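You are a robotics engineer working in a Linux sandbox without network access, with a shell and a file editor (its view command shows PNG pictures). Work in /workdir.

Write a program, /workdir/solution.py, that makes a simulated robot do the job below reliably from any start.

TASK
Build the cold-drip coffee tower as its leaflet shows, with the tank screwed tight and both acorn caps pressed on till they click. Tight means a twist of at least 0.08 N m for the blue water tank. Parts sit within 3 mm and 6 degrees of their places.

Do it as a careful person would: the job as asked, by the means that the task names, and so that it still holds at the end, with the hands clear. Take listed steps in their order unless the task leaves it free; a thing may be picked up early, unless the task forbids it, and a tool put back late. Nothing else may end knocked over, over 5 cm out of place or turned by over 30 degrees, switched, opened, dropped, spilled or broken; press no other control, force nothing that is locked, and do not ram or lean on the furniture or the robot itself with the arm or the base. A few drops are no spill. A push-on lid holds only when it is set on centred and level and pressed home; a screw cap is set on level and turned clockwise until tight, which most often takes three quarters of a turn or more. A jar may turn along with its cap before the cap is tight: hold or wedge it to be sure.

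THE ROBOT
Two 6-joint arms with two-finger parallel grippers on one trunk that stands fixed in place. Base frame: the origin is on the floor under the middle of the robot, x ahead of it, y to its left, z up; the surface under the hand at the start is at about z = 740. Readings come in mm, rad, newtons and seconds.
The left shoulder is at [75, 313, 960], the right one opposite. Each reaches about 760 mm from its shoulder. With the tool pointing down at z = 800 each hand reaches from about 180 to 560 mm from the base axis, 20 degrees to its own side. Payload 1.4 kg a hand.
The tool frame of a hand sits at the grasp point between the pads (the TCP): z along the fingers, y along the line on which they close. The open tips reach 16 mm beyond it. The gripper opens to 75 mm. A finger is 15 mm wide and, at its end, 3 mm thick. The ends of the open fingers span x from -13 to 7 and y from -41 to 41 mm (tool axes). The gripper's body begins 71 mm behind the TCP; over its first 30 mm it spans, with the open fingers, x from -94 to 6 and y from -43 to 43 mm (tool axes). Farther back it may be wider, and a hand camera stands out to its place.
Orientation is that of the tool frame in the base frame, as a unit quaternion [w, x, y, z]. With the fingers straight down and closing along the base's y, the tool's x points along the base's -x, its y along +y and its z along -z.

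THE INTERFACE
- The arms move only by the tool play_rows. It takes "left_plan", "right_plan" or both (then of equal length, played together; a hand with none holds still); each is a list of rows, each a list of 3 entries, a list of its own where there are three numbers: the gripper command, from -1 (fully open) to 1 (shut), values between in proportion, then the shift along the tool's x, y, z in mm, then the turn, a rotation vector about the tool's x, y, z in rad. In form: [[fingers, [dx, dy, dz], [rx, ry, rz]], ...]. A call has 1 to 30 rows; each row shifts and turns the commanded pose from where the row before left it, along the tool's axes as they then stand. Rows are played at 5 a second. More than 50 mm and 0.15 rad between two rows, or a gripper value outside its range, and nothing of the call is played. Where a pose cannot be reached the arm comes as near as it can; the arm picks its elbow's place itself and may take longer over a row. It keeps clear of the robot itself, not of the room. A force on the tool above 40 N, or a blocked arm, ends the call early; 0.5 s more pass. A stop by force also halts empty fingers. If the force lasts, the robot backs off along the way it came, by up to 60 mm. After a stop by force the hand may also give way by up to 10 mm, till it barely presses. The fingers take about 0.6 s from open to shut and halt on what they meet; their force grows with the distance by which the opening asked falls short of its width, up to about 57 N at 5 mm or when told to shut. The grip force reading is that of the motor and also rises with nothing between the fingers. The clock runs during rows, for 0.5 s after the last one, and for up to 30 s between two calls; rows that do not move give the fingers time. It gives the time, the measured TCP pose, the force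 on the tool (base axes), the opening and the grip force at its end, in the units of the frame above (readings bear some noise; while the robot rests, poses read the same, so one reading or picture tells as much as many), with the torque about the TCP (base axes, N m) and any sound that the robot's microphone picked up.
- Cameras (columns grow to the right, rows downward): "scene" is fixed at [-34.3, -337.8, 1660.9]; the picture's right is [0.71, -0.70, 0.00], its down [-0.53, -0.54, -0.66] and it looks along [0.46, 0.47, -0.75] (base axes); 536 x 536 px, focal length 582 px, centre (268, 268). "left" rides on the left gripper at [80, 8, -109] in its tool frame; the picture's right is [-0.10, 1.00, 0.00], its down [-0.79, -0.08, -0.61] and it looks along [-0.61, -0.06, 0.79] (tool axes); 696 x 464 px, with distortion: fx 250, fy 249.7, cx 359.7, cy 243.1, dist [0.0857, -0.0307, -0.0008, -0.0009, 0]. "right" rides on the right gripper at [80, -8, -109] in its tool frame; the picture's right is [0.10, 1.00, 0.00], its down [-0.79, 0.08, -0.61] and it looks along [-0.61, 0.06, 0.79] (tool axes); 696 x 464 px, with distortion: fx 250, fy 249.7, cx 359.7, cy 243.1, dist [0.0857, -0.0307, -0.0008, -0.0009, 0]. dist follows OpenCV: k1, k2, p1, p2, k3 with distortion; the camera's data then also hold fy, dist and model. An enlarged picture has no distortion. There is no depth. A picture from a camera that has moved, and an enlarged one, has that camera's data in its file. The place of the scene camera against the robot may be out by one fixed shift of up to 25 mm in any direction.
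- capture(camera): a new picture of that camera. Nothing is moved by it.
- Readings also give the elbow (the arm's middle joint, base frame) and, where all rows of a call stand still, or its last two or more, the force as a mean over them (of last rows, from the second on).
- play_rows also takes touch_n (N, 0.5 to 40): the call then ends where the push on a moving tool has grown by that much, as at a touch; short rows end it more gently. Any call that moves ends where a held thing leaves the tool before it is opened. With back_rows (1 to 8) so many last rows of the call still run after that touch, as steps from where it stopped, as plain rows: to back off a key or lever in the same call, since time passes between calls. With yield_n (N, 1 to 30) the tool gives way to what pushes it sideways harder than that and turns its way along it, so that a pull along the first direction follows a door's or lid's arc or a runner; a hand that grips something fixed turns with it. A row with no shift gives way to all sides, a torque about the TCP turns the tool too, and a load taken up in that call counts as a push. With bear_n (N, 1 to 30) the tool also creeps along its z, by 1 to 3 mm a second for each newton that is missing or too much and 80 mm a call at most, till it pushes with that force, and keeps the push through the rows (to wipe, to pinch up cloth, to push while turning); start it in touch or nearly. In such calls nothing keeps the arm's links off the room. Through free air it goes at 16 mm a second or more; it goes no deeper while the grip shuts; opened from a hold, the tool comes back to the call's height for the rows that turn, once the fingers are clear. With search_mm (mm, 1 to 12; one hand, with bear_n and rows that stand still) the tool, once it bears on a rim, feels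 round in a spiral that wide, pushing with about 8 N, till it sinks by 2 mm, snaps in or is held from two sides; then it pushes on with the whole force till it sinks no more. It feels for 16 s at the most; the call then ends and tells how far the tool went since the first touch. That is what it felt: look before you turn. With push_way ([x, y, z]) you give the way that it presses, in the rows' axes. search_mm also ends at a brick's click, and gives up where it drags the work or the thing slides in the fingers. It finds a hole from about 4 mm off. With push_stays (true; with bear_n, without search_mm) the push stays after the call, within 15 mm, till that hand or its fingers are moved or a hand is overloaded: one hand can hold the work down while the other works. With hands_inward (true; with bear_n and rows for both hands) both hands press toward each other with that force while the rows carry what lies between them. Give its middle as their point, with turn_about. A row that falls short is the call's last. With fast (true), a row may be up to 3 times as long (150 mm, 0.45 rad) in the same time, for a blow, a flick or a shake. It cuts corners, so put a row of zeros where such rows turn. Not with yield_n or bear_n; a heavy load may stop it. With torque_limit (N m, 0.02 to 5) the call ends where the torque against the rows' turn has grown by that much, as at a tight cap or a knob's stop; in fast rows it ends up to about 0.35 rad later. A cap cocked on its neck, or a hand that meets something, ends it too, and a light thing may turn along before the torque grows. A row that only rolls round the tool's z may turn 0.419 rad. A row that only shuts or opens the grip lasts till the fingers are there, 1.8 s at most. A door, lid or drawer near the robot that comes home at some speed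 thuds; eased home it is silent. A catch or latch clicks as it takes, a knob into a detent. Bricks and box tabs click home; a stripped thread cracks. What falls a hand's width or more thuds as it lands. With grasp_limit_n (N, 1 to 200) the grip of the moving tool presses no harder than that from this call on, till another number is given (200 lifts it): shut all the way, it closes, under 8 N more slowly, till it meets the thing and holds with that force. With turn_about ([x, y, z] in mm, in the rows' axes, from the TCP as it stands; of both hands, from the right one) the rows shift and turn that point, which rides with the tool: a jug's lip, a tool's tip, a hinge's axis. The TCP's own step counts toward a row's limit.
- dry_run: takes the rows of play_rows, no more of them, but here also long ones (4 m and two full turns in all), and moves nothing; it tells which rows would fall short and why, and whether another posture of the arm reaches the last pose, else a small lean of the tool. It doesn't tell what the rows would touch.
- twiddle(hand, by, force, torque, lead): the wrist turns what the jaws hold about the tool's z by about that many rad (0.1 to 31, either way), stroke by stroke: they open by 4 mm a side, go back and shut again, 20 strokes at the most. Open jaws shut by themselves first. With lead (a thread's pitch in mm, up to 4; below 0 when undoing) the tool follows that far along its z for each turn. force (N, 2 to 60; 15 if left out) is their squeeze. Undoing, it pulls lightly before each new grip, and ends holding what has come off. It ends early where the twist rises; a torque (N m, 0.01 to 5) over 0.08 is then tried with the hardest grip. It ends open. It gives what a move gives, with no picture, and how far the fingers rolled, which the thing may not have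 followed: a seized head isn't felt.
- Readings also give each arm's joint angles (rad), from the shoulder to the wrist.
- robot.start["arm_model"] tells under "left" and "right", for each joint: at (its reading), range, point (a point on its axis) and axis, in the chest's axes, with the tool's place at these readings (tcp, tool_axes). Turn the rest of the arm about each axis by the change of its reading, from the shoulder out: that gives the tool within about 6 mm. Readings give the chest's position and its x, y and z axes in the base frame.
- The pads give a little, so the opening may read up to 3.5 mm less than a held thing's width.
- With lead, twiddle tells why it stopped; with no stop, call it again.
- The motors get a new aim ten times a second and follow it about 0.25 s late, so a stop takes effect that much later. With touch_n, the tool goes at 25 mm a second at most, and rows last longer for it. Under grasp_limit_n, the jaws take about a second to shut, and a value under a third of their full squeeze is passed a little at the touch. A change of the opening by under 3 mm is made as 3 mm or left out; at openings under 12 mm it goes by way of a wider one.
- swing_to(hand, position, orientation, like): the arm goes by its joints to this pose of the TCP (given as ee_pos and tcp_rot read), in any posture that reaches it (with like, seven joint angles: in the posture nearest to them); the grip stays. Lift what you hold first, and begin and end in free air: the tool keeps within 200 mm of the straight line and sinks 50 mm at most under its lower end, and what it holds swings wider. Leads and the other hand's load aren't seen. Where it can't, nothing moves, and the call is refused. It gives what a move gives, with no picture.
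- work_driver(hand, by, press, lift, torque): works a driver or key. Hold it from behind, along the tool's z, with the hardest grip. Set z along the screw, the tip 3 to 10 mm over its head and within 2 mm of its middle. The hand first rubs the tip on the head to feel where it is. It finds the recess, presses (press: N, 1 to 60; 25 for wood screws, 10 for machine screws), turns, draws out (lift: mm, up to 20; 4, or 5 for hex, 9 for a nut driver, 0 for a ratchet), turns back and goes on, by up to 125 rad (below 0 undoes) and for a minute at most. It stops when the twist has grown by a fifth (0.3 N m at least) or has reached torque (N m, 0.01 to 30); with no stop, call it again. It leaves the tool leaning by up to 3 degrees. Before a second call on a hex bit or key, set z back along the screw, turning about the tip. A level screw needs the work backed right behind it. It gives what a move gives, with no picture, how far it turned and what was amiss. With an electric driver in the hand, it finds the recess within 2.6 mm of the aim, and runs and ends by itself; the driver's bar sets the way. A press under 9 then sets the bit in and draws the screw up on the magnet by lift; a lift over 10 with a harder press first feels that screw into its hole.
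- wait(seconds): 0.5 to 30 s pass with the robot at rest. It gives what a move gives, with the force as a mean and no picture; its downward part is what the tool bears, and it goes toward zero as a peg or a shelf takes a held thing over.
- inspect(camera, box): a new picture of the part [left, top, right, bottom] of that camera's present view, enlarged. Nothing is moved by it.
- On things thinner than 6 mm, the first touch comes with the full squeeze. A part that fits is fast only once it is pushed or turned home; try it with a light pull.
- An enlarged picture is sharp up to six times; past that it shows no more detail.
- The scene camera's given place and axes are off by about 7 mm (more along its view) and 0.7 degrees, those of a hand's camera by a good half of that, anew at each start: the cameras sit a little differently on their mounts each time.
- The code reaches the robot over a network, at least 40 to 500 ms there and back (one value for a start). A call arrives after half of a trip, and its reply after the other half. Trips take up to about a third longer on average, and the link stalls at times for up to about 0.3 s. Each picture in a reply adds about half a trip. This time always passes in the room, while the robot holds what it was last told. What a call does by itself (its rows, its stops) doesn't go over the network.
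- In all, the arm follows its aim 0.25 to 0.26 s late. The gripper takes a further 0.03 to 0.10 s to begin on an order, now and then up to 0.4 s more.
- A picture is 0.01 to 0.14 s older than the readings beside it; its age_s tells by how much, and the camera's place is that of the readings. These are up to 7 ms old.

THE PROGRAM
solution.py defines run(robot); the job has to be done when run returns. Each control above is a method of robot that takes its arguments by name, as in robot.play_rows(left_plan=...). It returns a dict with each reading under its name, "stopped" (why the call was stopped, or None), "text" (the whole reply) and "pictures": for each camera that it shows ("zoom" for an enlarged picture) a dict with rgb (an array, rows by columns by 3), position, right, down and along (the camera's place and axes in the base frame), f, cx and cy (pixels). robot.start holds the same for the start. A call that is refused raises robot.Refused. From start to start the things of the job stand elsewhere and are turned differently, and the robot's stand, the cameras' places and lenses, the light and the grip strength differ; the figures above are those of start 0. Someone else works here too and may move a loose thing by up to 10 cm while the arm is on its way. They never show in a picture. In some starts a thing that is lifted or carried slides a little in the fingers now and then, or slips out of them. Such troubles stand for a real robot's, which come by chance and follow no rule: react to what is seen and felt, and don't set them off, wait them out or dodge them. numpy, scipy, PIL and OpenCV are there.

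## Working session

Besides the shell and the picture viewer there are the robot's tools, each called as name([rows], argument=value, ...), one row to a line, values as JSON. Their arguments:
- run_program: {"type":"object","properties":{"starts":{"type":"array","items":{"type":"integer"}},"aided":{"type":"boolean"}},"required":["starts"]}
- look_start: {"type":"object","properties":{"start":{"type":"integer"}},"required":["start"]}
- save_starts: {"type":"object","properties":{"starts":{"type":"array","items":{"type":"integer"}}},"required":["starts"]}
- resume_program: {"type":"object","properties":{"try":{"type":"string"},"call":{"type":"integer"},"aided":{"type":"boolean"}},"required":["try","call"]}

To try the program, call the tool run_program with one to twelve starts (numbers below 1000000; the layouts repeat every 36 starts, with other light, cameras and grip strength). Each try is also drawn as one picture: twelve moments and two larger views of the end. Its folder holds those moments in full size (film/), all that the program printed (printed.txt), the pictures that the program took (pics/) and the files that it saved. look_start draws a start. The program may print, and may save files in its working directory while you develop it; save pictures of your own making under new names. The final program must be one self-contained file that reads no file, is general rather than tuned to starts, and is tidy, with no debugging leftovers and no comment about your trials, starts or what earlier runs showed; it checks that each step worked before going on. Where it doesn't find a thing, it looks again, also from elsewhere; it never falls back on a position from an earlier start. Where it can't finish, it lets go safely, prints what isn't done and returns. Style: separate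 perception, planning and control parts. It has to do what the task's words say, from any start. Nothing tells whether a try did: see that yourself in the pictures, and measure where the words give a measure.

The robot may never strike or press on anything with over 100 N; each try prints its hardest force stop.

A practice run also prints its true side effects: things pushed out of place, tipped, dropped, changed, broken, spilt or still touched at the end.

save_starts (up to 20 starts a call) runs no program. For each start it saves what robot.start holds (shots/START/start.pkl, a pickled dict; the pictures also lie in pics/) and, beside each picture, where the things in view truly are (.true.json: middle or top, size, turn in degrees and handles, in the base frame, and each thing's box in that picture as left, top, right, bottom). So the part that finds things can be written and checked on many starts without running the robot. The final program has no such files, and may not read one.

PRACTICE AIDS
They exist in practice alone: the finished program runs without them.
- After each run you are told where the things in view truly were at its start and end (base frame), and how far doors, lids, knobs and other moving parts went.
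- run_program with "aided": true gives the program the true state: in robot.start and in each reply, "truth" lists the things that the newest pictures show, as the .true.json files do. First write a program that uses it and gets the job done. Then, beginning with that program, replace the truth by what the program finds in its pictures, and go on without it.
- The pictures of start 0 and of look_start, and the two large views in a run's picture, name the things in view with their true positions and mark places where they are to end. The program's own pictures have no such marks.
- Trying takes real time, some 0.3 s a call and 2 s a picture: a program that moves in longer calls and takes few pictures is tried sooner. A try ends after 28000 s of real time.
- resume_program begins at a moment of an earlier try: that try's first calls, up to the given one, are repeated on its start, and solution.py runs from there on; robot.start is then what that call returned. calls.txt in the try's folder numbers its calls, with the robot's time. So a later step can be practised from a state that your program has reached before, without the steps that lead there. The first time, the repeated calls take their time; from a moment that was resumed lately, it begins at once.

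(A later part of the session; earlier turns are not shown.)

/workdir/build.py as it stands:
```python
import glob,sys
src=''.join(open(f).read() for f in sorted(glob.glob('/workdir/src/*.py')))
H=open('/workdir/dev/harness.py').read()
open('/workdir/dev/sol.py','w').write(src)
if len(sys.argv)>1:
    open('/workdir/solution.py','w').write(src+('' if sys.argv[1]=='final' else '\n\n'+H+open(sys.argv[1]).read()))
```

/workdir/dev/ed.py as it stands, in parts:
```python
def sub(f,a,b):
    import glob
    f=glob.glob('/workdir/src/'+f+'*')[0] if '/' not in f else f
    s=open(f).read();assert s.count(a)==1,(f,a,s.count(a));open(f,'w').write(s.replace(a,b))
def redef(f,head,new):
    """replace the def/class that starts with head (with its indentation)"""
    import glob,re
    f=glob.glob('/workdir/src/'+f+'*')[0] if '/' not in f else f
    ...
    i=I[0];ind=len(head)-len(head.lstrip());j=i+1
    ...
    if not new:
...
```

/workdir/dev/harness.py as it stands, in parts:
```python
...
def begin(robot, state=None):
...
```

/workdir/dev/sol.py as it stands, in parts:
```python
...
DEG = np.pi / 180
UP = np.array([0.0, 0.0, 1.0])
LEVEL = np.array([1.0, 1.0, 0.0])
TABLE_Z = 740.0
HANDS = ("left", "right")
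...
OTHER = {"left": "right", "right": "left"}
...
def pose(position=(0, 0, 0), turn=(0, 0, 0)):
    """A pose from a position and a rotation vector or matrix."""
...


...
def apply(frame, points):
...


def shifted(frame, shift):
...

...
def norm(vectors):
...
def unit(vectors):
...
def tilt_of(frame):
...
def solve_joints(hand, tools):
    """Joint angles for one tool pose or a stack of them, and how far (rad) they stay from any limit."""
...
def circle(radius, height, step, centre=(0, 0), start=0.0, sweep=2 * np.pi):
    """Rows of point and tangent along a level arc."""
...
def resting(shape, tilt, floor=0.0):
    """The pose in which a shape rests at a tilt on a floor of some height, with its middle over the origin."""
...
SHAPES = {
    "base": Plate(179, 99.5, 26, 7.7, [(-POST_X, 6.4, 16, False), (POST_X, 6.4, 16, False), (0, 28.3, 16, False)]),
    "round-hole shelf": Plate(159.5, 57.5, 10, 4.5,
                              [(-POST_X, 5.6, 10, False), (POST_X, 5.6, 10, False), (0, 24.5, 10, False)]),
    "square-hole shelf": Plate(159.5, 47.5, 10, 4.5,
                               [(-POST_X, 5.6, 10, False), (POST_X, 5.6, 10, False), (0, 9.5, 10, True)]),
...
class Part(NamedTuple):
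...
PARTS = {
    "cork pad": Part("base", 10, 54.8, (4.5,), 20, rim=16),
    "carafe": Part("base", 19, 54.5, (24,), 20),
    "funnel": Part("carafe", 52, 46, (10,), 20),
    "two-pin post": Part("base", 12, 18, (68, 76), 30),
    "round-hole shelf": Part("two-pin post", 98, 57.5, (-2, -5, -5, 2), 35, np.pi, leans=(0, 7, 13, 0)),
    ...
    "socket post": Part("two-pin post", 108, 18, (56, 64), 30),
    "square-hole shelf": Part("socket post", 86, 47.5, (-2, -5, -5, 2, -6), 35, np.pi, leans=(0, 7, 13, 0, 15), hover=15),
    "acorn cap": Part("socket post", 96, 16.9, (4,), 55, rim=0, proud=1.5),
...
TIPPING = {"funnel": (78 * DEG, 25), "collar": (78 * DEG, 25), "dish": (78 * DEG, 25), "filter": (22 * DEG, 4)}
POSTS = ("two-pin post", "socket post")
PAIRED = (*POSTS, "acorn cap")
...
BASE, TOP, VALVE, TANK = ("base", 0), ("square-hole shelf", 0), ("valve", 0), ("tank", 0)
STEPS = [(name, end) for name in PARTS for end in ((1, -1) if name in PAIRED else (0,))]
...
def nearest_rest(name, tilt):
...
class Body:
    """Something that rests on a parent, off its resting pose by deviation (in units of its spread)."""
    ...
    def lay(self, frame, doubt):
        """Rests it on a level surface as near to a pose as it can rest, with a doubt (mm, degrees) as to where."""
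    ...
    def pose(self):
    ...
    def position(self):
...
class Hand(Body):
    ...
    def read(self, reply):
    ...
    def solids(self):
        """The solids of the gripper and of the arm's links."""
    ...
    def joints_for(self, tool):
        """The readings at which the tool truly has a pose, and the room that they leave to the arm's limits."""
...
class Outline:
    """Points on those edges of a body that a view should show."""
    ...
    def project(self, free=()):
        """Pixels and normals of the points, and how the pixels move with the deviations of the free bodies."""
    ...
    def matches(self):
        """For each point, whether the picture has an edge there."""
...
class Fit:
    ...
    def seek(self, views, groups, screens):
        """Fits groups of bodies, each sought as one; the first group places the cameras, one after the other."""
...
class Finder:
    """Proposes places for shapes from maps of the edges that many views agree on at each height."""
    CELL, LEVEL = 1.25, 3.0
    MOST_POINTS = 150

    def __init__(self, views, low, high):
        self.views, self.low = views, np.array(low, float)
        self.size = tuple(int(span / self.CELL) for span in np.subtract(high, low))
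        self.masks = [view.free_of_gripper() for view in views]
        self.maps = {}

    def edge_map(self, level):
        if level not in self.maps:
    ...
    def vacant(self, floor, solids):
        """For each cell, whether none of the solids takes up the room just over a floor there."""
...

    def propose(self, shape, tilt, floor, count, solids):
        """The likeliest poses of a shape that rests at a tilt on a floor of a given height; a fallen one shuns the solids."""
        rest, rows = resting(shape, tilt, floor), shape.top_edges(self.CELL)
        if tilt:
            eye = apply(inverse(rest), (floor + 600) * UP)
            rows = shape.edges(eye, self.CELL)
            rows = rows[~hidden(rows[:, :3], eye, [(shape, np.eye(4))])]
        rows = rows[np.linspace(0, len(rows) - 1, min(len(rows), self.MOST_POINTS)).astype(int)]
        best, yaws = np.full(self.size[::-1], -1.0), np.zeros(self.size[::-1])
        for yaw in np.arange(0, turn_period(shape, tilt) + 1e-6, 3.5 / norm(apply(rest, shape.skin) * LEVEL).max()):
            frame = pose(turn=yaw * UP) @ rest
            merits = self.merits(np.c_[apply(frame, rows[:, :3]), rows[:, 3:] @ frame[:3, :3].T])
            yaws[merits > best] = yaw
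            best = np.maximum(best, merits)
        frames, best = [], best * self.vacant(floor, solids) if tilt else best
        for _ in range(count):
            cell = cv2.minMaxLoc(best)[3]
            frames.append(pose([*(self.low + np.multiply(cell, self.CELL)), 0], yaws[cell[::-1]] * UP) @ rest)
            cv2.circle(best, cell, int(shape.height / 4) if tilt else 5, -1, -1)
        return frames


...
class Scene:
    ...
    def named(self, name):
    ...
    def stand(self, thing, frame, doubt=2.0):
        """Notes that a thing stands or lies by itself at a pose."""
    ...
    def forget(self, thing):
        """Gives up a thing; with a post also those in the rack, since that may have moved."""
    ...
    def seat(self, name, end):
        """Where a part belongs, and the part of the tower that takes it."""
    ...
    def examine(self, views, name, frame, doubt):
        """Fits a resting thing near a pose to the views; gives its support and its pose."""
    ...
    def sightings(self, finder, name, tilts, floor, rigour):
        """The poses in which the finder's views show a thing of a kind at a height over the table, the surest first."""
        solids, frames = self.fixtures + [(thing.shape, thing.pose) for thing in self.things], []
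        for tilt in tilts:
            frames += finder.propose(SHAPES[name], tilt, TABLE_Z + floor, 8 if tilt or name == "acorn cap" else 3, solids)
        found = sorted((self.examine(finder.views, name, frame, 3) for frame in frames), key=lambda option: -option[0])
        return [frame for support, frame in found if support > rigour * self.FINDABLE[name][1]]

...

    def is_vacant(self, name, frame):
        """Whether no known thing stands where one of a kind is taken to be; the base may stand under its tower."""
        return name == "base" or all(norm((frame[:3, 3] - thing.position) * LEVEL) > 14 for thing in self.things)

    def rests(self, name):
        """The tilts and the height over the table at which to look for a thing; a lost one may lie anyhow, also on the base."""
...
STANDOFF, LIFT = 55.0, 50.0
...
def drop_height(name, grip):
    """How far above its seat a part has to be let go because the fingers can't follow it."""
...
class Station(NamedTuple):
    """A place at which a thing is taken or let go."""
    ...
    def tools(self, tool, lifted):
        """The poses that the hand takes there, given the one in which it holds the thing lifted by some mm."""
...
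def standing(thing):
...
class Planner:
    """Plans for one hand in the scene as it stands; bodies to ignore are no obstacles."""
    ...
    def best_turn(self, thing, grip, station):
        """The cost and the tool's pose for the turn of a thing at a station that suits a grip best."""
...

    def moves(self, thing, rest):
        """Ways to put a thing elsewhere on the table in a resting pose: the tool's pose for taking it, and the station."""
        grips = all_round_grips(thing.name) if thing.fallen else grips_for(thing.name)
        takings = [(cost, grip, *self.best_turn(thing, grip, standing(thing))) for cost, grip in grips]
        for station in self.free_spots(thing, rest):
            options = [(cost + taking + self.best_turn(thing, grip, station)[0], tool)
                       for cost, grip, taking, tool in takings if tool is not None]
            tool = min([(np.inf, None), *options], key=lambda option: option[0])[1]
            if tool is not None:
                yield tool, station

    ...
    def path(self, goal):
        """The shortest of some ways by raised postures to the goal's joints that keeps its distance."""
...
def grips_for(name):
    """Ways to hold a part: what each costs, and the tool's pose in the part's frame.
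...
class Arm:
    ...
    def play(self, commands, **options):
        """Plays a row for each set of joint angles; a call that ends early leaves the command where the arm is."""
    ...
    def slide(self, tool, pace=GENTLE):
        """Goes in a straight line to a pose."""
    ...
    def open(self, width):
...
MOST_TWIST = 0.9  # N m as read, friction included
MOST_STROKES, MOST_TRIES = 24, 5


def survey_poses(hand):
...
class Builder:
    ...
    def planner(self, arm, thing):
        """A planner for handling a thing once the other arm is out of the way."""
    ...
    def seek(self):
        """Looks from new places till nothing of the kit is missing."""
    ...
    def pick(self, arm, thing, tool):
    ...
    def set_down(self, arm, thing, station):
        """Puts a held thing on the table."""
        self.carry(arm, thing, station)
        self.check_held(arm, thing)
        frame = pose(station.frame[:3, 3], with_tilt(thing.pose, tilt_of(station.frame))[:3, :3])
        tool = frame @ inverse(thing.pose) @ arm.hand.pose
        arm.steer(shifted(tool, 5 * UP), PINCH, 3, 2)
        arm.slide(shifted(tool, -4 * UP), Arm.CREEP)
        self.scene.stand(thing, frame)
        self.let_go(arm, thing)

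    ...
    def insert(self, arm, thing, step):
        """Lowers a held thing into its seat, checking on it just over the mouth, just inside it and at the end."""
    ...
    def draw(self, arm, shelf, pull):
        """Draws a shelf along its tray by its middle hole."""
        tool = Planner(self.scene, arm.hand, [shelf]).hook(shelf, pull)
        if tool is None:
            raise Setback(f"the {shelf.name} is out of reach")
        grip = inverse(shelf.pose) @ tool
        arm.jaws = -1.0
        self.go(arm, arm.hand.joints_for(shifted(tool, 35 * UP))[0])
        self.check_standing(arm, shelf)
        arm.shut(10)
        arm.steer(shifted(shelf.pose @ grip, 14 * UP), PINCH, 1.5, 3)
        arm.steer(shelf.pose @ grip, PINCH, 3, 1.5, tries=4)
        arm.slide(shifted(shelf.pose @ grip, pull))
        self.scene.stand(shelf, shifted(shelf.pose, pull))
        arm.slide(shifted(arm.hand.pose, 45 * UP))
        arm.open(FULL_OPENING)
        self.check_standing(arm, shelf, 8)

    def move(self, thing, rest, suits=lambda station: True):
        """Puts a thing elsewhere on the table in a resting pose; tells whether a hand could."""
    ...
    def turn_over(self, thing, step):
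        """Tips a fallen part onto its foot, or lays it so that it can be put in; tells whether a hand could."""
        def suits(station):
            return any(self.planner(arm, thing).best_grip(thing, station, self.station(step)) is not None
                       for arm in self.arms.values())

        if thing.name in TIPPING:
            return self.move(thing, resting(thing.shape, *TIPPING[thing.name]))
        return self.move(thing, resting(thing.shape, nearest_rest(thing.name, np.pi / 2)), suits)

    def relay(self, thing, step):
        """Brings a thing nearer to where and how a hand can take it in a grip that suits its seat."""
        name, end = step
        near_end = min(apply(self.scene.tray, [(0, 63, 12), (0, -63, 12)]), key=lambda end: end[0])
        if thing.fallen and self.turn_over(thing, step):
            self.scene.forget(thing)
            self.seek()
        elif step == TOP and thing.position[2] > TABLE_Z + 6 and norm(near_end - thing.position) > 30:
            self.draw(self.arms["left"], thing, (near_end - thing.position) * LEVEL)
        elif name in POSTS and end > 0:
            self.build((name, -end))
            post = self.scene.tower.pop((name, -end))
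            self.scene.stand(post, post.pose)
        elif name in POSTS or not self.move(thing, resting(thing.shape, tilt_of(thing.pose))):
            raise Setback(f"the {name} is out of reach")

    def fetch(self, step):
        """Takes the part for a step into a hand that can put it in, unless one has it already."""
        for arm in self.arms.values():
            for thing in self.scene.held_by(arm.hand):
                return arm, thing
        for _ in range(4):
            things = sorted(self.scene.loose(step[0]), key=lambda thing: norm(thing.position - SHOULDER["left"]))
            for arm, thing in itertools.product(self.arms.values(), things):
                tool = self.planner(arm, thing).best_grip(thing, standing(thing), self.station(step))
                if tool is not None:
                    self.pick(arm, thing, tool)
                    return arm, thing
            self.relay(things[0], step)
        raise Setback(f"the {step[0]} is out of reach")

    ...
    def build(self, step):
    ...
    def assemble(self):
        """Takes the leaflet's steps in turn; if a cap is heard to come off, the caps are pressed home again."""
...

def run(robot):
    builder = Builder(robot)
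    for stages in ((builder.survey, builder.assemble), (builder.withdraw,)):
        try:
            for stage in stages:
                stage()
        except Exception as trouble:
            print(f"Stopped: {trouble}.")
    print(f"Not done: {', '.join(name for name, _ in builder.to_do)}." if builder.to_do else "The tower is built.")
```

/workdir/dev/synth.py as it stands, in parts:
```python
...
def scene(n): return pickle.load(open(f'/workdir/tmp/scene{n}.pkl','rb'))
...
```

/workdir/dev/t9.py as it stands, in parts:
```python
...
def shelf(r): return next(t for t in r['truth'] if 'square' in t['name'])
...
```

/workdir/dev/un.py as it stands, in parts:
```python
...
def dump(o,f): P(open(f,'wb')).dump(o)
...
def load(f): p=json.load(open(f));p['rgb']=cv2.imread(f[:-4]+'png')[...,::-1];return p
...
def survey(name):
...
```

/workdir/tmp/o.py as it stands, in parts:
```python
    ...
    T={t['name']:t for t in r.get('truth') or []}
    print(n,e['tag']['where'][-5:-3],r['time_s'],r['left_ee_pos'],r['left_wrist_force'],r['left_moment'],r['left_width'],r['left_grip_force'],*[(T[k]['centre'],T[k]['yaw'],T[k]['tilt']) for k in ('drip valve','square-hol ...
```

View /workdir/runs/106_start32/film.png

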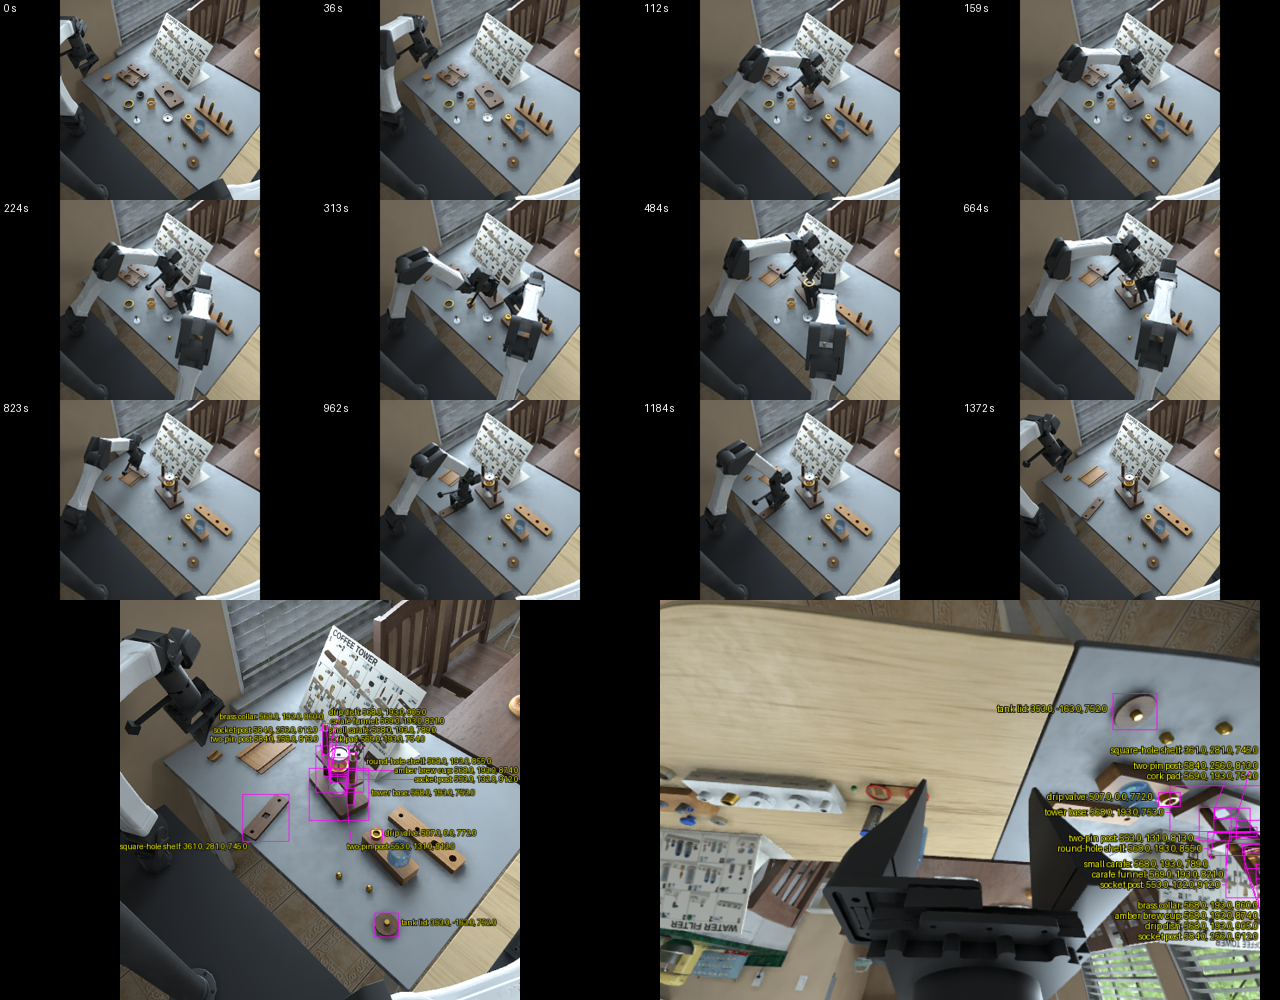

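View /workdir/runs/106_start35/film.png

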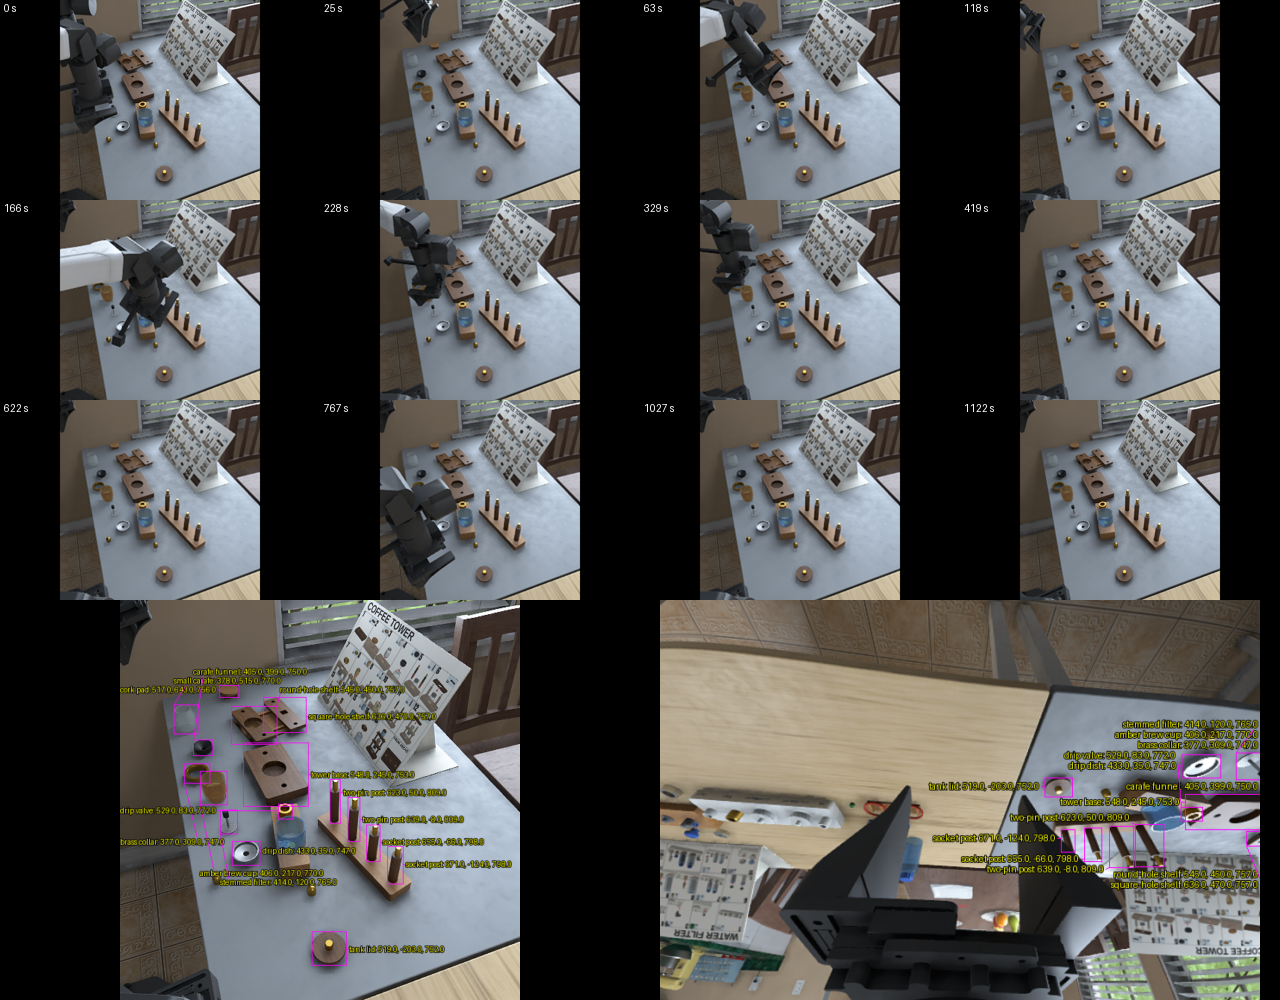

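save_starts(starts=[32,33,34,35])

```text
shots/32: start.pkl, pics/000_scene.true.json, pics/000_right.true.json, pics/000_left.true.json
shots/33: start.pkl, pics/000_scene.true.json, pics/000_right.true.json, pics/000_left.true.json
shots/34: start.pkl, pics/000_scene.true.json, pics/000_right.true.json, pics/000_left.true.json
shots/35: start.pkl, pics/000_scene.true.json, pics/000_right.true.json, pics/000_left.true.json
```

```bash
cd /workdir && (timeout 300 python3 dev/un.py 106_start32 > tmp/un_a.txt 2>&1 & timeout 300 python3 dev/un.py 106_start35 > tmp/un_b.txt 2>&1; wait); head -c 1500 tmp/un_a.txt tmp/un_b.txt; cat tmp/f58.py | head -30; cat dev/mock.py | head -80 | cut -c1-240
```

```text
==> tmp/un_a.txt <==
106_start32 [] [] squ 1.25

==> tmp/un_b.txt <==
106_start35 ['cork pad'] [] 
import sys; sys.path.insert(0,'/workdir/dev')
from un import *
name='103_start57'
hands,near,spots,nominal=survey(name);S=Scene(hands);S.add_leaflet(spots);old=Scene.examine
def ex(self,views,n,frame,doubt):
    r=old(self,views,n,frame,doubt)
    if r[0]>0.4: print(n,frame[:3,3].round(),'->',r[1][:3,3].round(),'%.2f'%r[0])
    return r
Scene.examine=ex;S.take_stock(near)
print(S.missing(),report(S,name))
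import sys; sys.path.insert(0,'/workdir/dev')
from data import *
import sol,traceback,glob
class U(pickle.Unpickler):
    def persistent_load(s,k): return SHAPES[k]
def undump(f): return U(open(f,'rb')).load()
def _old_hand(self,d):
    vars(self).update(d)
    if np.ndim(self.stand)==2: self.stand=np.r_[self.stand[:3,3],rotvec(self.stand)]
Hand.__setstate__=_old_hand
START=pickle.load(open('/workdir/shots/0/start.pkl','rb'))
rng=np.random.default_rng(0)
class Fake:
    Refused=RuntimeError
    def __init__(s): s.start=START;s.T={h:lib0.readpose(START,h) for h in HANDS};s.w={h:75. for h in HANDS};s.t=0;s.worst=(99,)
    def reply(s):
        r=dict(stopped=None,text='',heard='snap')
        for h,T in s.T.items(): r[h+'_ee_pos']=T[:3,3];r[h+'_tcp_rot']=np.roll(Rotation.from_matrix(T[:3,:3]).as_quat(),1);r[h+'_width']=s.w[h];r[h+'_grip_force']=20;r[h+'_moment']=[0,0,0];r[h+'_wrist_force']=[0,0,0]
        return r
    def wait(s,**k): return s.reply()
    def play_rows(s,**k):
        for h in HANDS:
            for g,d,w in k.get(h+'_plan',[]):
                assert norm(np.array(d))<=50 and norm(np.array(w))<=0.15,'row too long'
                s.T[h]=s.T[h]@pose(d,w);s.t+=0.2
                assert solve_joints(h,s.T[h])[1]>0,'unreachable row'
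                H=s.B.hands[h];p=apply(H.at(solve_joints(h,s.T[h])[0]).pose,PINCH)
                near=[PARTS[t.name].width for t in s.B.scene.things if t.name==s.name for l in [apply(inverse(t.pose),p)] if norm(l[:2])<22 and -5<l[2]<t.shape.height+5]
                s.w[h]=max([(1-g)*37.5]+near+[PARTS[t.name].width for t in s.B.scene.held_by(H)])
        s.t+=0.7;return s.reply()
class FakeFit:
    def support(s,*b): return 0.8
def look(self,hands,points,groups,*a,**k):
    t=groups[-1][-1]
    if isinstance(t.parent,Hand): t.deviation=rng.normal(0,0.1,6)
    return FakeFit()
Eyes.look=look;Arm.FRICTION_LAG=np.zeros(6);Arm.STIFFNESS=Arm.STIFFNESS*1e3
def desc(T): return '%.0f/%+.0f'%(np.degrees(np.arccos(-T[2,2])),np.degrees(np.arctan2(T[1,2],T[0,2])))
def play(S,label,faults=0.0,verbose=True,prepare=None):
    R=Fake();B=R.B=Builder(R);B.scene=B.eyes.scene=S;B.hands=S.hands;S.tower={};S.setbacks=[];S.lost=set();S.found_tower();log=[];t0=time.time()
    for t in S.things: t.shape=SHAPES[t.name]
    for n,a in B.arms.items(): a.hand,a.hands=S.hands[n],list(S.hands.values());a.hand.read(START)
    pick=B.pick;draw=B.draw;build=B.build;n=[0]
    B.pick=lambda arm,thing,tool:(log.append(thing.name[:3]+arm.hand.name[0].upper()+desc(tool)),pick(arm,thing,tool))
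    B.draw=lambda *a:(log.append('DRAW'),draw(*a))
    def b(step): R.name=step[0];build(step)
    B.build=b
    def twist(self):
        n[0]+=B.thread_left<0.1
        return 1.0*(n[0]>3)
    Arm.twist=twist
    FakeFit.support=lambda s,*b:0.8*(rng.random()>faults or not b[0] in S.tower.values())
    if prepare: label+=prepare(B)
    try:
        B.assemble()
        print(label,'ok %.0fs cpu %.0f'%(R.t,time.time()-t0),' '.join(l for l in log if verbose or l[3]!='L'))
    except Exception as e: print(label,'FAIL',B.to_do[:1],repr(e),[f.name for f in traceback.extract_tb(e.__traceback__)][1:],' '.join(log[-3:]))
    B.withdraw()
if __name__=='__main__':
    for s in sys.argv[2:]: play(pickle.load(open(f'tmp/scene{s}.pkl','rb')),s,float(sys.argv[1]))
```

```bash
cd /workdir && cat > tmp/g1.py <<'E'
import sys; sys.path.insert(0,'/workdir/dev')
from un import *
name='106_start35'
hands,near,spots,nominal=survey(name);S=pickle.load(open('tmp/scene35.pkl','rb'))
for t in S.things: t.shape=SHAPES[t.name]
F=Finder(near,(250,-340),(850,730))
for fr in F.propose(SHAPES['cork pad'],0,752,12,[]):
    r=S.examine(near,'cork pad',fr,3);print(fr[:3,3].round(),r[1][:3,3].round(),'%.2f'%r[0],S.is_vacant('cork pad',r[1]))
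r=S.examine(near,'cork pad',pose((517,643,752)),3);print('true',r[0],r[1][:3,3])
b=Body('cork pad',SHAPES['cork pad']);b.lay(r[1],3);ims=[]
for v in near:
    o=Outline(v,b,v.hand.solids()+[(b.shape,b.pose)])
    if len(o.rows)>5:
        p=o.project()[0];im=np.ascontiguousarray(v.image[...,::-1]);c=p.mean(0).astype(int)
        im=cv2.resize(cv2.getRectSubPix(im,(160,160),tuple(map(float,c))),None,fx=2.5,fy=2.5)
        for a,k in zip((p-c+80)*2.5,o.matches()): cv2.circle(im,tuple(a.astype(int).tolist()),1,(0,255,0) if k else (0,0,255),-1)
        ims.append(im)
cv2.imwrite('tmp/v.jpg',np.hstack(ims))
E
cat > tmp/g2.py <<'E'
import sys; sys.path.insert(0,'/workdir/dev')
from synth import *
S=scene(32)
def prep(B):
    b=B.build
    def bb(step):
        if step==TOP: pickle.dump(B.scene,open('tmp/top32.pkl','wb')); print([ (h.name,h.stand.round(3),(h.offsets/DEG).round(1)) for h in B.hands.values()]);os._exit(0)
        b(step)
    B.build=bb;return ''
import os
play(S,'32',prepare=prep)
E
(timeout 200 python3 tmp/g1.py > tmp/a.txt 2>&1 & timeout 200 python3 -u tmp/g2.py > tmp/b.txt 2>&1; wait); head -c 2000 tmp/a.txt tmp/b.txt
```

```text
==> tmp/a.txt <==
[374. 309. 752.] [375. 309. 752.] 0.33 False
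[ 512. -205.  752.] [ 513. -205.  752.] 0.22 False
[399. 398. 752.] [399. 398. 752.] 0.31 False
[431.  34. 752.] [431.  34. 752.] 0.23 False
[518. 645. 752.] [516. 644. 752.] 0.66 True
[552. 246. 752.] [553. 246. 752.] 0.19 False
[368. 308. 752.] [368. 308. 752.] 0.22 False
[406. 216. 752.] [406. 217. 752.] 0.22 False
[544. 449. 752.] [544. 449. 752.] 0.80 False
[372. 302. 752.] [373. 303. 752.] 0.25 False
[380. 308. 752.] [380. 308. 752.] 0.15 False
[372. 315. 752.] [373. 315. 752.] 0.15 False
true 0.6377708978328174 [515.872 643.886 752.   ]

==> tmp/b.txt <==
[('left', array([13.179, -2.623, -0.119, -0.001, -0.025, -0.009]), array([-0.3,  0.6, -0.1, -1.7,  0.6, -2.8])), ('right', array([18.807, -1.719, -0.843, -0.002, -0.016, -0.002]), array([0.3, 0.3, 0. , 0.7, 0.3, 0.4]))]
```

View /workdir/tmp/v.jpg

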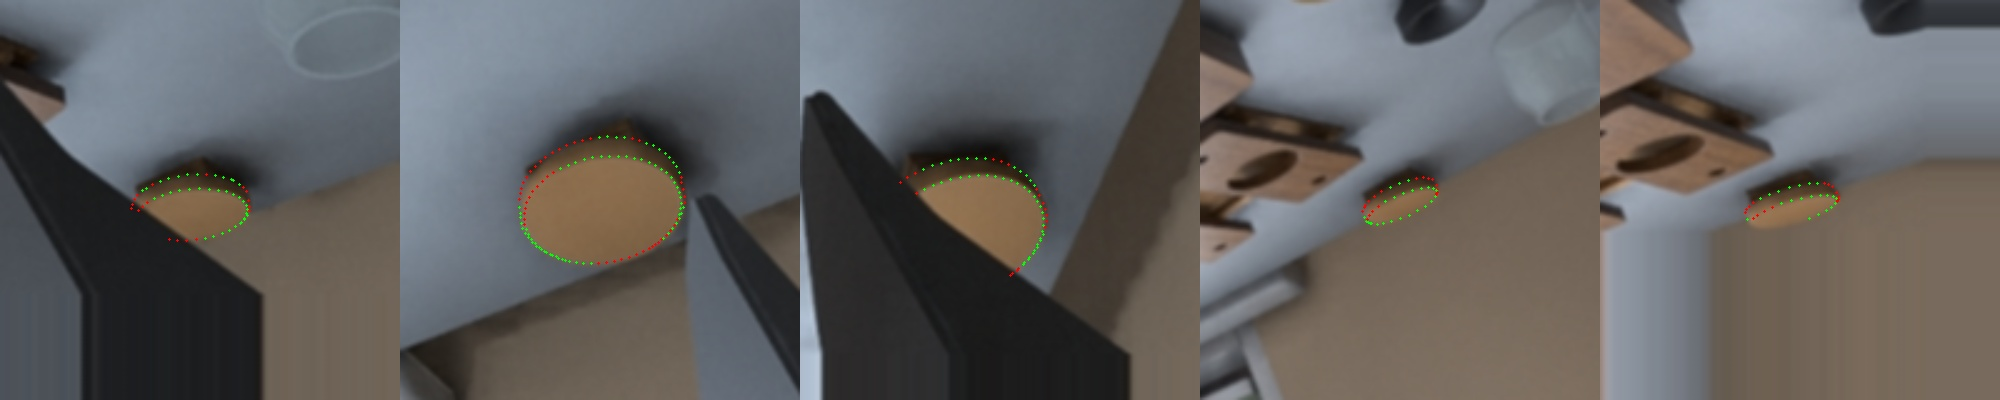

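```bash
cd /workdir && cat > tmp/g3.py <<'E'
import sys; sys.path.insert(0,'/workdir/dev')
from synth import *
S=pickle.load(open('tmp/top32.pkl','rb'))
for t in S.things: t.shape=SHAPES[t.name]
t=S.named(TOP[0])[0];part=PARTS[t.name]
st=Station(S.seat(*TOP)[0],part.depth+part.hover,part.period,True,0)
for h in HANDS:
  P=Planner(S,S.hands[h],[t,S.hands[OTHER[h]]])
  for (tilt,side,rank),(c,g) in zip(itertools.product(range(-45,46,15),(1,-1),range(5)),grips_for(t.name)):
    lifted=drop_height(t.name,g)+1
    rooms=max([[P.hand.joints_for(x)[1] for x in st.tools(shifted(st.frame,lifted*UP)@pose(turn=a*UP)@g,lifted)] for a in (0,np.pi)],key=min)
    if min(rooms)>-0.03 and side==1: print(h,tilt,side,rank,np.round(rooms,3),'dest %.2f src %.2f'%(P.best_turn(t,g,st)[0],P.best_turn(t,g,standing(t))[0]))
E
python3 tmp/g3.py | head -50; grep -n -v -E "inspect|play_rows" runs/106_start32/calls.txt | head; sed -n '1,3p' runs/106_start32/calls.txt | cut -c1-200
```

```text
677:677 918.6 s wait
679:679 921.1 s wait
744:744 1013.1 s wait
746:746 1015.6 s wait
783:783 1071.7 s wait
785:785 1074.4 s wait
787:787 1076.1 s swing_to
908:908 1272.0 s wait
910:910 1274.5 s wait
972:972 1365.8 s wait
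1 1.7 s play_rows
2 4.3 s play_rows
3 4.5 s inspect
```

```bash
cd /workdir && sed -i 's/min(rooms)>-0.03 and side==1/min(rooms)>-0.12/' tmp/g3.py && python3 tmp/g3.py | head -70
```

```text
left -15 1 4 [ 0.116 -0.071 -0.008] dest inf src inf
left 0 1 4 [ 0.13  -0.033  0.047] dest inf src inf
left 0 -1 4 [ 0.113 -0.082 -0.009] dest inf src inf
left 15 1 4 [ 0.117 -0.108 -0.041] dest inf src inf
left 15 -1 4 [ 0.126 -0.049  0.028] dest inf src inf
left 30 -1 4 [ 0.117 -0.108 -0.065] dest inf src inf
```

```bash
cd /workdir && cat > tmp/g4.py <<'E'
import sys; sys.path.insert(0,'/workdir/dev')
from synth import *
name=TOP[0];r=np.random.default_rng(1)
H=[pickle.load(open(f,'rb')).hands['left'] for f in glob.glob('tmp/scene[0-9]*.pkl')];print(len(H))
sol.PARTS[name]=PARTS[name]._replace(tips=(-2,-5,-5,-6,-9,-10,-10.5),leans=(0,7,13,15,18,20,22));part=PARTS[name]
G=[(i%7,g) for i,(c,g) in enumerate(grips_for(name))]
def best(h,x,y,yaw):
    st=Station(pose((x,y,946),yaw*DEG*UP),part.depth+part.hover,part.period,True,0);out=np.full(7,-9.)
    for k,g in G:
        for a in (0,np.pi):
            T=shifted(st.frame,UP)@pose(turn=a*UP)@g
            if solve_joints('left',T)[1]>-0.1: out[k]=max(out[k],min(h.joints_for(t)[1] for t in st.tools(T,1)))
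    return out
R=np.array([best(H[r.integers(len(H))],r.uniform(545,572),r.uniform(165,245),r.uniform(55,122)) for _ in range(150)])
print('share unreachable among far third',(R<0.05).mean(0).round(3))
print('32',best(scene(32).hands['left'],568,193,76).round(3))
print('corner',np.array([best(h,571,165,75) for h in H]).min(0).round(3))
E
python3 tmp/g4.py; for f in runs/10[35]_*/out.txt; do awk '/^STEP/{p=/square/} p&&/shut left/{printf "%s/%s/%s ",$3,$5,$7} END{print ""}' $f; done | tr '\n' '|'
```

```text
55
share unreachable among far third [0.6   0.473 0.18  0.06  0.    0.    0.   ]
32 [-9.    -9.    -0.146 -0.034  0.119  0.151  0.176]
corner [-9.    -9.    -0.202 -0.156  0.026  0.095  0.124]
47.9/20/47 48.2/19/14 |48.2/19/65 48.6/19/26 |47.7/19/-50 48.4/19/-26 |0.0/35/17 48.0/20/-46 48.5/19/-36 |0.0/40/21 48.0/13/5 48.5/12/7 |0.2/35/17 47.6/33/47 48.3/37/43 |0.0/45/12 48.1/32/-52 48.7/32/-52 |47.9/13/9 48.7/12/-9 |||48.1/20/52 48.6/20/28 |47.2/45/86 47.8/45/-74 |48.0/13/1 48.7/12/-16 |47.8/19/57 48.5/18/23 |47.9/33/45 48.2/32/41 |0.0/30/15 48.0/20/-47 48.6/19/-40 |47.8/20/-54 48.5/19/-20 |47.8/33/55 48.3/32/50 |47.7/19/40 48.2/19/32 |47.5/30/77 47.9/30/-83 |47.9/13/-10 48.5/13/14 |47.7/33/-56 48.5/32/-57 |47.7/20/-18 48.3/16/-37 |48.1/13/-7 48.7/12/-2 |
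```

```bash
cd /workdir && python3 - <<'E'
import sys; sys.path.insert(0,'dev')
from ed import *
sub('30','''    "square-hole shelf": Part("socket post", 86, 47.5, (-2, -5, -5, 2, -6), 35, np.pi, leans=(0, 7, 13, 0, 15), hover=15),''',
'''    "square-hole shelf": Part("socket post", 86, 47.5, (-2, -5, -5, 2, -8, -9), 35, np.pi, leans=(0, 7, 13, 0, 15, 18.5),
                              hover=15),''')
sub('43','''    def propose(self, shape, tilt, floor, count, solids):
        """The likeliest poses of a shape that rests at a tilt on a floor of a given height; a fallen one shuns the solids."""''',
'''    def propose(self, shape, tilt, floor, solids):
        """Poses of a shape that rests at a tilt on a floor of some height, the likeliest first; a fallen one shuns the solids."""''')
sub('43','''        frames, best = [], best * self.vacant(floor, solids) if tilt else best
        for _ in range(count):
            cell = cv2.minMaxLoc(best)[3]
            frames.append(pose([*(self.low + np.multiply(cell, self.CELL)), 0], yaws[cell[::-1]] * UP) @ rest)
            cv2.circle(best, cell, int(shape.height / 4) if tilt else 5, -1, -1)
        return frames
''','''        best = best * self.vacant(floor, solids) if tilt else best
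        for _ in range(self.MOST_PROPOSALS):
            cell = cv2.minMaxLoc(best)[3]
            yield pose([*(self.low + np.multiply(cell, self.CELL)), 0], yaws[cell[::-1]] * UP) @ rest
            cv2.circle(best, cell, int(shape.height / 4) if tilt else 5, -1, -1)
''')
sub('43','    MOST_POINTS = 150\n','    MOST_POINTS, MOST_PROPOSALS = 150, 100\n')
sub('44','''            frames += finder.propose(SHAPES[name], tilt, TABLE_Z + floor, 8 if tilt or name == "acorn cap" else 3, solids)
''','''            proposals = finder.propose(SHAPES[name], tilt, TABLE_Z + floor, solids)
            count = 8 if tilt or rigour < 1 or name == "acorn cap" else 4
            frames += itertools.islice((frame for frame in proposals if self.is_vacant(name, frame)), count)
''')
redef('44','    def is_vacant','''    def is_vacant(self, name, frame):
        """Whether no other thing stands where one of a kind is taken to be; the base may stand under its tower."""
        others = [thing for thing in self.things if thing.name != name or name in PAIRED]
        return name == "base" or all(norm((frame[:3, 3] - thing.position) * LEVEL) > 14 for thing in others)
''')
sub('50','''    def moves(self, thing, rest):
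        """Ways to put a thing elsewhere on the table in a resting pose: the tool's pose for taking it, and the station."""''',
'''    def moves(self, thing, stations):
        """Ways to bring a thing to one of some stations: the tool's pose for taking it, and the station."""''')
sub('50','for station in self.free_spots(thing, rest):','for station in stations:')
redef('70','    def move','''    def move(self, thing, stations, suits=lambda station: True):
        """Puts a thing down at one of some stations; tells whether a hand could."""
        for arm in reversed(self.arms.values()):
            for tool, station in self.planner(arm, thing).moves(thing, stations):
                if suits(station):
                    self.pick(arm, thing, tool)
                    self.set_down(arm, thing, station)
                    return True
        return False

    def free_spots(self, thing, tilt, height=0.0):
        return self.planner(self.arms["left"], thing).free_spots(thing, resting(thing.shape, tilt, height))
''')
sub('70','self.move(thing, resting(thing.shape, *TIPPING[thing.name]))','self.move(thing, self.free_spots(thing, *TIPPING[thing.name]))')
sub('70','self.move(thing, resting(thing.shape, nearest_rest(thing.name, np.pi / 2)), suits)','self.move(thing, self.free_spots(thing, nearest_rest(thing.name, np.pi / 2)), suits)')
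redef('70','    def relay','''    def bring_forward(self, shelf):
        """Brings a shelf to the near end of its tray, where a finger has room under its edge; tells whether a hand could."""
        near_end = min(apply(self.scene.tray, [(0, 66, 12), (0, -66, 12)]), key=lambda end: end[0])
        if shelf.position[2] < TABLE_Z + 6:
            return self.move(shelf, [Station(pose(near_end, self.scene.tray[:3, :3]), LIFT, np.pi)])
        self.draw(self.arms["left"], shelf, (near_end - shelf.position) * LEVEL)
        return True

    def relay(self, thing, step):
        """Brings a thing nearer to where and how a hand can take it in a grip that suits its seat; tells whether it could."""
        name, end = step
        if thing.fallen and self.turn_over(thing, step):
            self.scene.forget(thing)
            self.seek()
            return True
        if name in POSTS and end > 0:
            self.build((name, -end))
            post = self.scene.tower.pop((name, -end))
            self.scene.stand(post, post.pose)
            return True
        if step == TOP:
            return self.bring_forward(thing)
        return name not in POSTS and self.move(thing, self.free_spots(thing, tilt_of(thing.pose)))
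''')
sub('70','''            self.relay(things[0], step)
''','''            if not self.relay(things[0], step):
                break
''')
sub('70','"""Puts a held thing on the table."""','"""Puts a held thing down outside the tower."""')
E
python3 build.py; for f in runs/10[35]_*/out.txt; do awk '/^STEP/{p=/square/} p&&/shut left 0/{q=1} p&&q&&/look/{print FILENAME,$0;q=0}' $f; done | cut -c1-150
cat > tmp/g5.py <<'E'
import sys; sys.path.insert(0,'/workdir/dev')
from synth import *
S=scene(32)
def prep(B):
    b=B.build
    def bb(step):
        if step==TOP and not B.scene.setbacks: B.scene.stand(B.scene.named(TOP[0])[0],pose((400,380,740),0.7*UP))
        b(step)
    B.build=bb;return ' shelf on table'
play(S,'32',prepare=prep)
E
(timeout 300 python3 dev/un.py 106_start35 > tmp/a.txt 2>&1; timeout 200 python3 dev/synth.py 35 >> tmp/a.txt 2>&1) & (timeout 200 python3 dev/synth.py 32 > tmp/b.txt 2>&1;  timeout 200 python3 tmp/g5.py >> tmp/b.txt 2>&1); wait; cut -c1-420 tmp/a.txt tmp/b.txt | head -30
```

```text
runs/103_start148/out.txt   look 98 c682 t1156 cpu0.1 square- sup 0.93 moved [ 6.1 -0.2  0.1  0.   0.  -0.7] hand 0.5
runs/103_start154/out.txt   look 91 c656 t1020 cpu0.2 square- sup 0.89 moved [ 8.8  1.  -0.   0.   0.   1.2] hand 0.6
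runs/103_start158/out.txt   look 94 c704 t1048 cpu0.2 square- sup 0.82 moved [6.4 1.2 0.1 0.  0.  0.2] hand 0.6
runs/103_start161/out.txt   look 93 c634 t918 cpu0.2 square- sup 0.89 moved [ 6.4  4.  -0.   0.   0.  -0.2] hand 0.8
runs/105_start185/out.txt   look 94 c632 t1071 cpu0.2 square- sup 0.93 moved [9.6 2.9 0.1 0.  0.  1.1] hand 0.5
106_start35 [] [] 
35 b547,245,95 r647,-36,105 ok 777s cpu 36 corL40/+84 carL15/+36 funL15/+12 twoL40/-26 twoL50/-26 rouL7/+13 colL20/+0 cupL25/-12 filL25/-24 disL25/-36 socL55/-50 socR60/+10 DRAW squL20/-37 acoL30/-48 acoL35/-12 valL30/-23 tanL50/-36 lidL50/-48
32 b568,194,76 r616,-90,84 ok 767s cpu 37 corL20/+36 carL20/+24 funL25/+0 twoL50/-23 twoL55/-23 rouL13/+3 colL25/+0 cupL30/-12 filL35/-24 disL30/-36 socL65/-71 socR55/+13 DRAW squL18/+3 acoL35/-48 acoL35/-48 valL40/-24 tanL55/-36 lidL45/-60
32 shelf on table ok 774s cpu 39 corL20/+36 carL20/+24 funL25/+0 twoL50/-23 twoL55/-23 rouL13/+3 colL25/+0 cupL30/-12 filL35/-24 disL30/-36 socL65/-71 socR55/+13 squL0/+40 squL18/+3 acoL35/-48 acoL35/-48 valL40/-24 tanL55/-36 lidL45/-60
```

```bash
cd /workdir && python3 - <<'E'
import sys; sys.path.insert(0,'dev')
from ed import *
sub('70','        arm.slide(shifted(shelf.pose @ grip, pull))\n','        arm.slide(shifted(shelf.pose @ grip, pull + HOOK_PLAY * unit(pull)))\n')
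sub('70','MOST_STROKES, MOST_TRIES = 24, 5\n','MOST_STROKES, MOST_TRIES = 24, 5\nHOOK_PLAY = 7.0  # how far the fingertips move in a shelf\'s hole before they take it along\n')
redef('70','    def bring_forward','''    def bring_forward(self, shelf):
        """Brings a shelf to the near end of its tray, where a finger has room under its edge; tells whether it was moved."""
        near_end = min(apply(self.scene.tray, [(0, 66, 12), (0, -66, 12)]), key=lambda end: end[0])
        if shelf.position[2] < TABLE_Z + 6:
            return self.move(shelf, [Station(pose(near_end, self.scene.tray[:3, :3]), LIFT, np.pi)])
        if norm(near_end - shelf.position) < 4:
            return False
        self.draw(self.arms["left"], shelf, (near_end - shelf.position) * LEVEL)
        return True
''')
import pickle
p=pickle.load(open('shots/32/start.pkl','rb'))['left_ee_pos']
open('dev/t18.py','w').write('''
def run(robot):
    real = sys.stdout; B = begin(robot); B.survey()
    same = norm(np.subtract(robot.start['left_ee_pos'], %r)) < 0.3
    far = B.scene.tower[BASE].position[0] > 560
    B.to_do = [s for s in STEPS if s[0] in (*POSTS, 'round-hole shelf')] if far else STEPS[:1]
    try:
        B.assemble()
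        if far:
            shelf = B.scene.named(TOP[0])[0]
            if not same: print('via table', B.move(shelf, B.free_spots(shelf, 0)), file=real)
            B.to_do = [TOP]; B.assemble()
    finally:
        print(*[l[:110] for l in open('out.txt').read().split('\\n') if l.startswith(('Trying', '   shut'))][-6:], sep='\\n', file=real)
''' % list(map(float,p)))
E
python3 build.py dev/t18.py; (nohup sh -c 'python3 dev/synth.py s100 s101 s102 s103 s104 s105 s106 s107 s108 s109 s110 s111 s112 s113' > tmp/sy_a.txt 2>&1 &)
```

```text
(no output)
```

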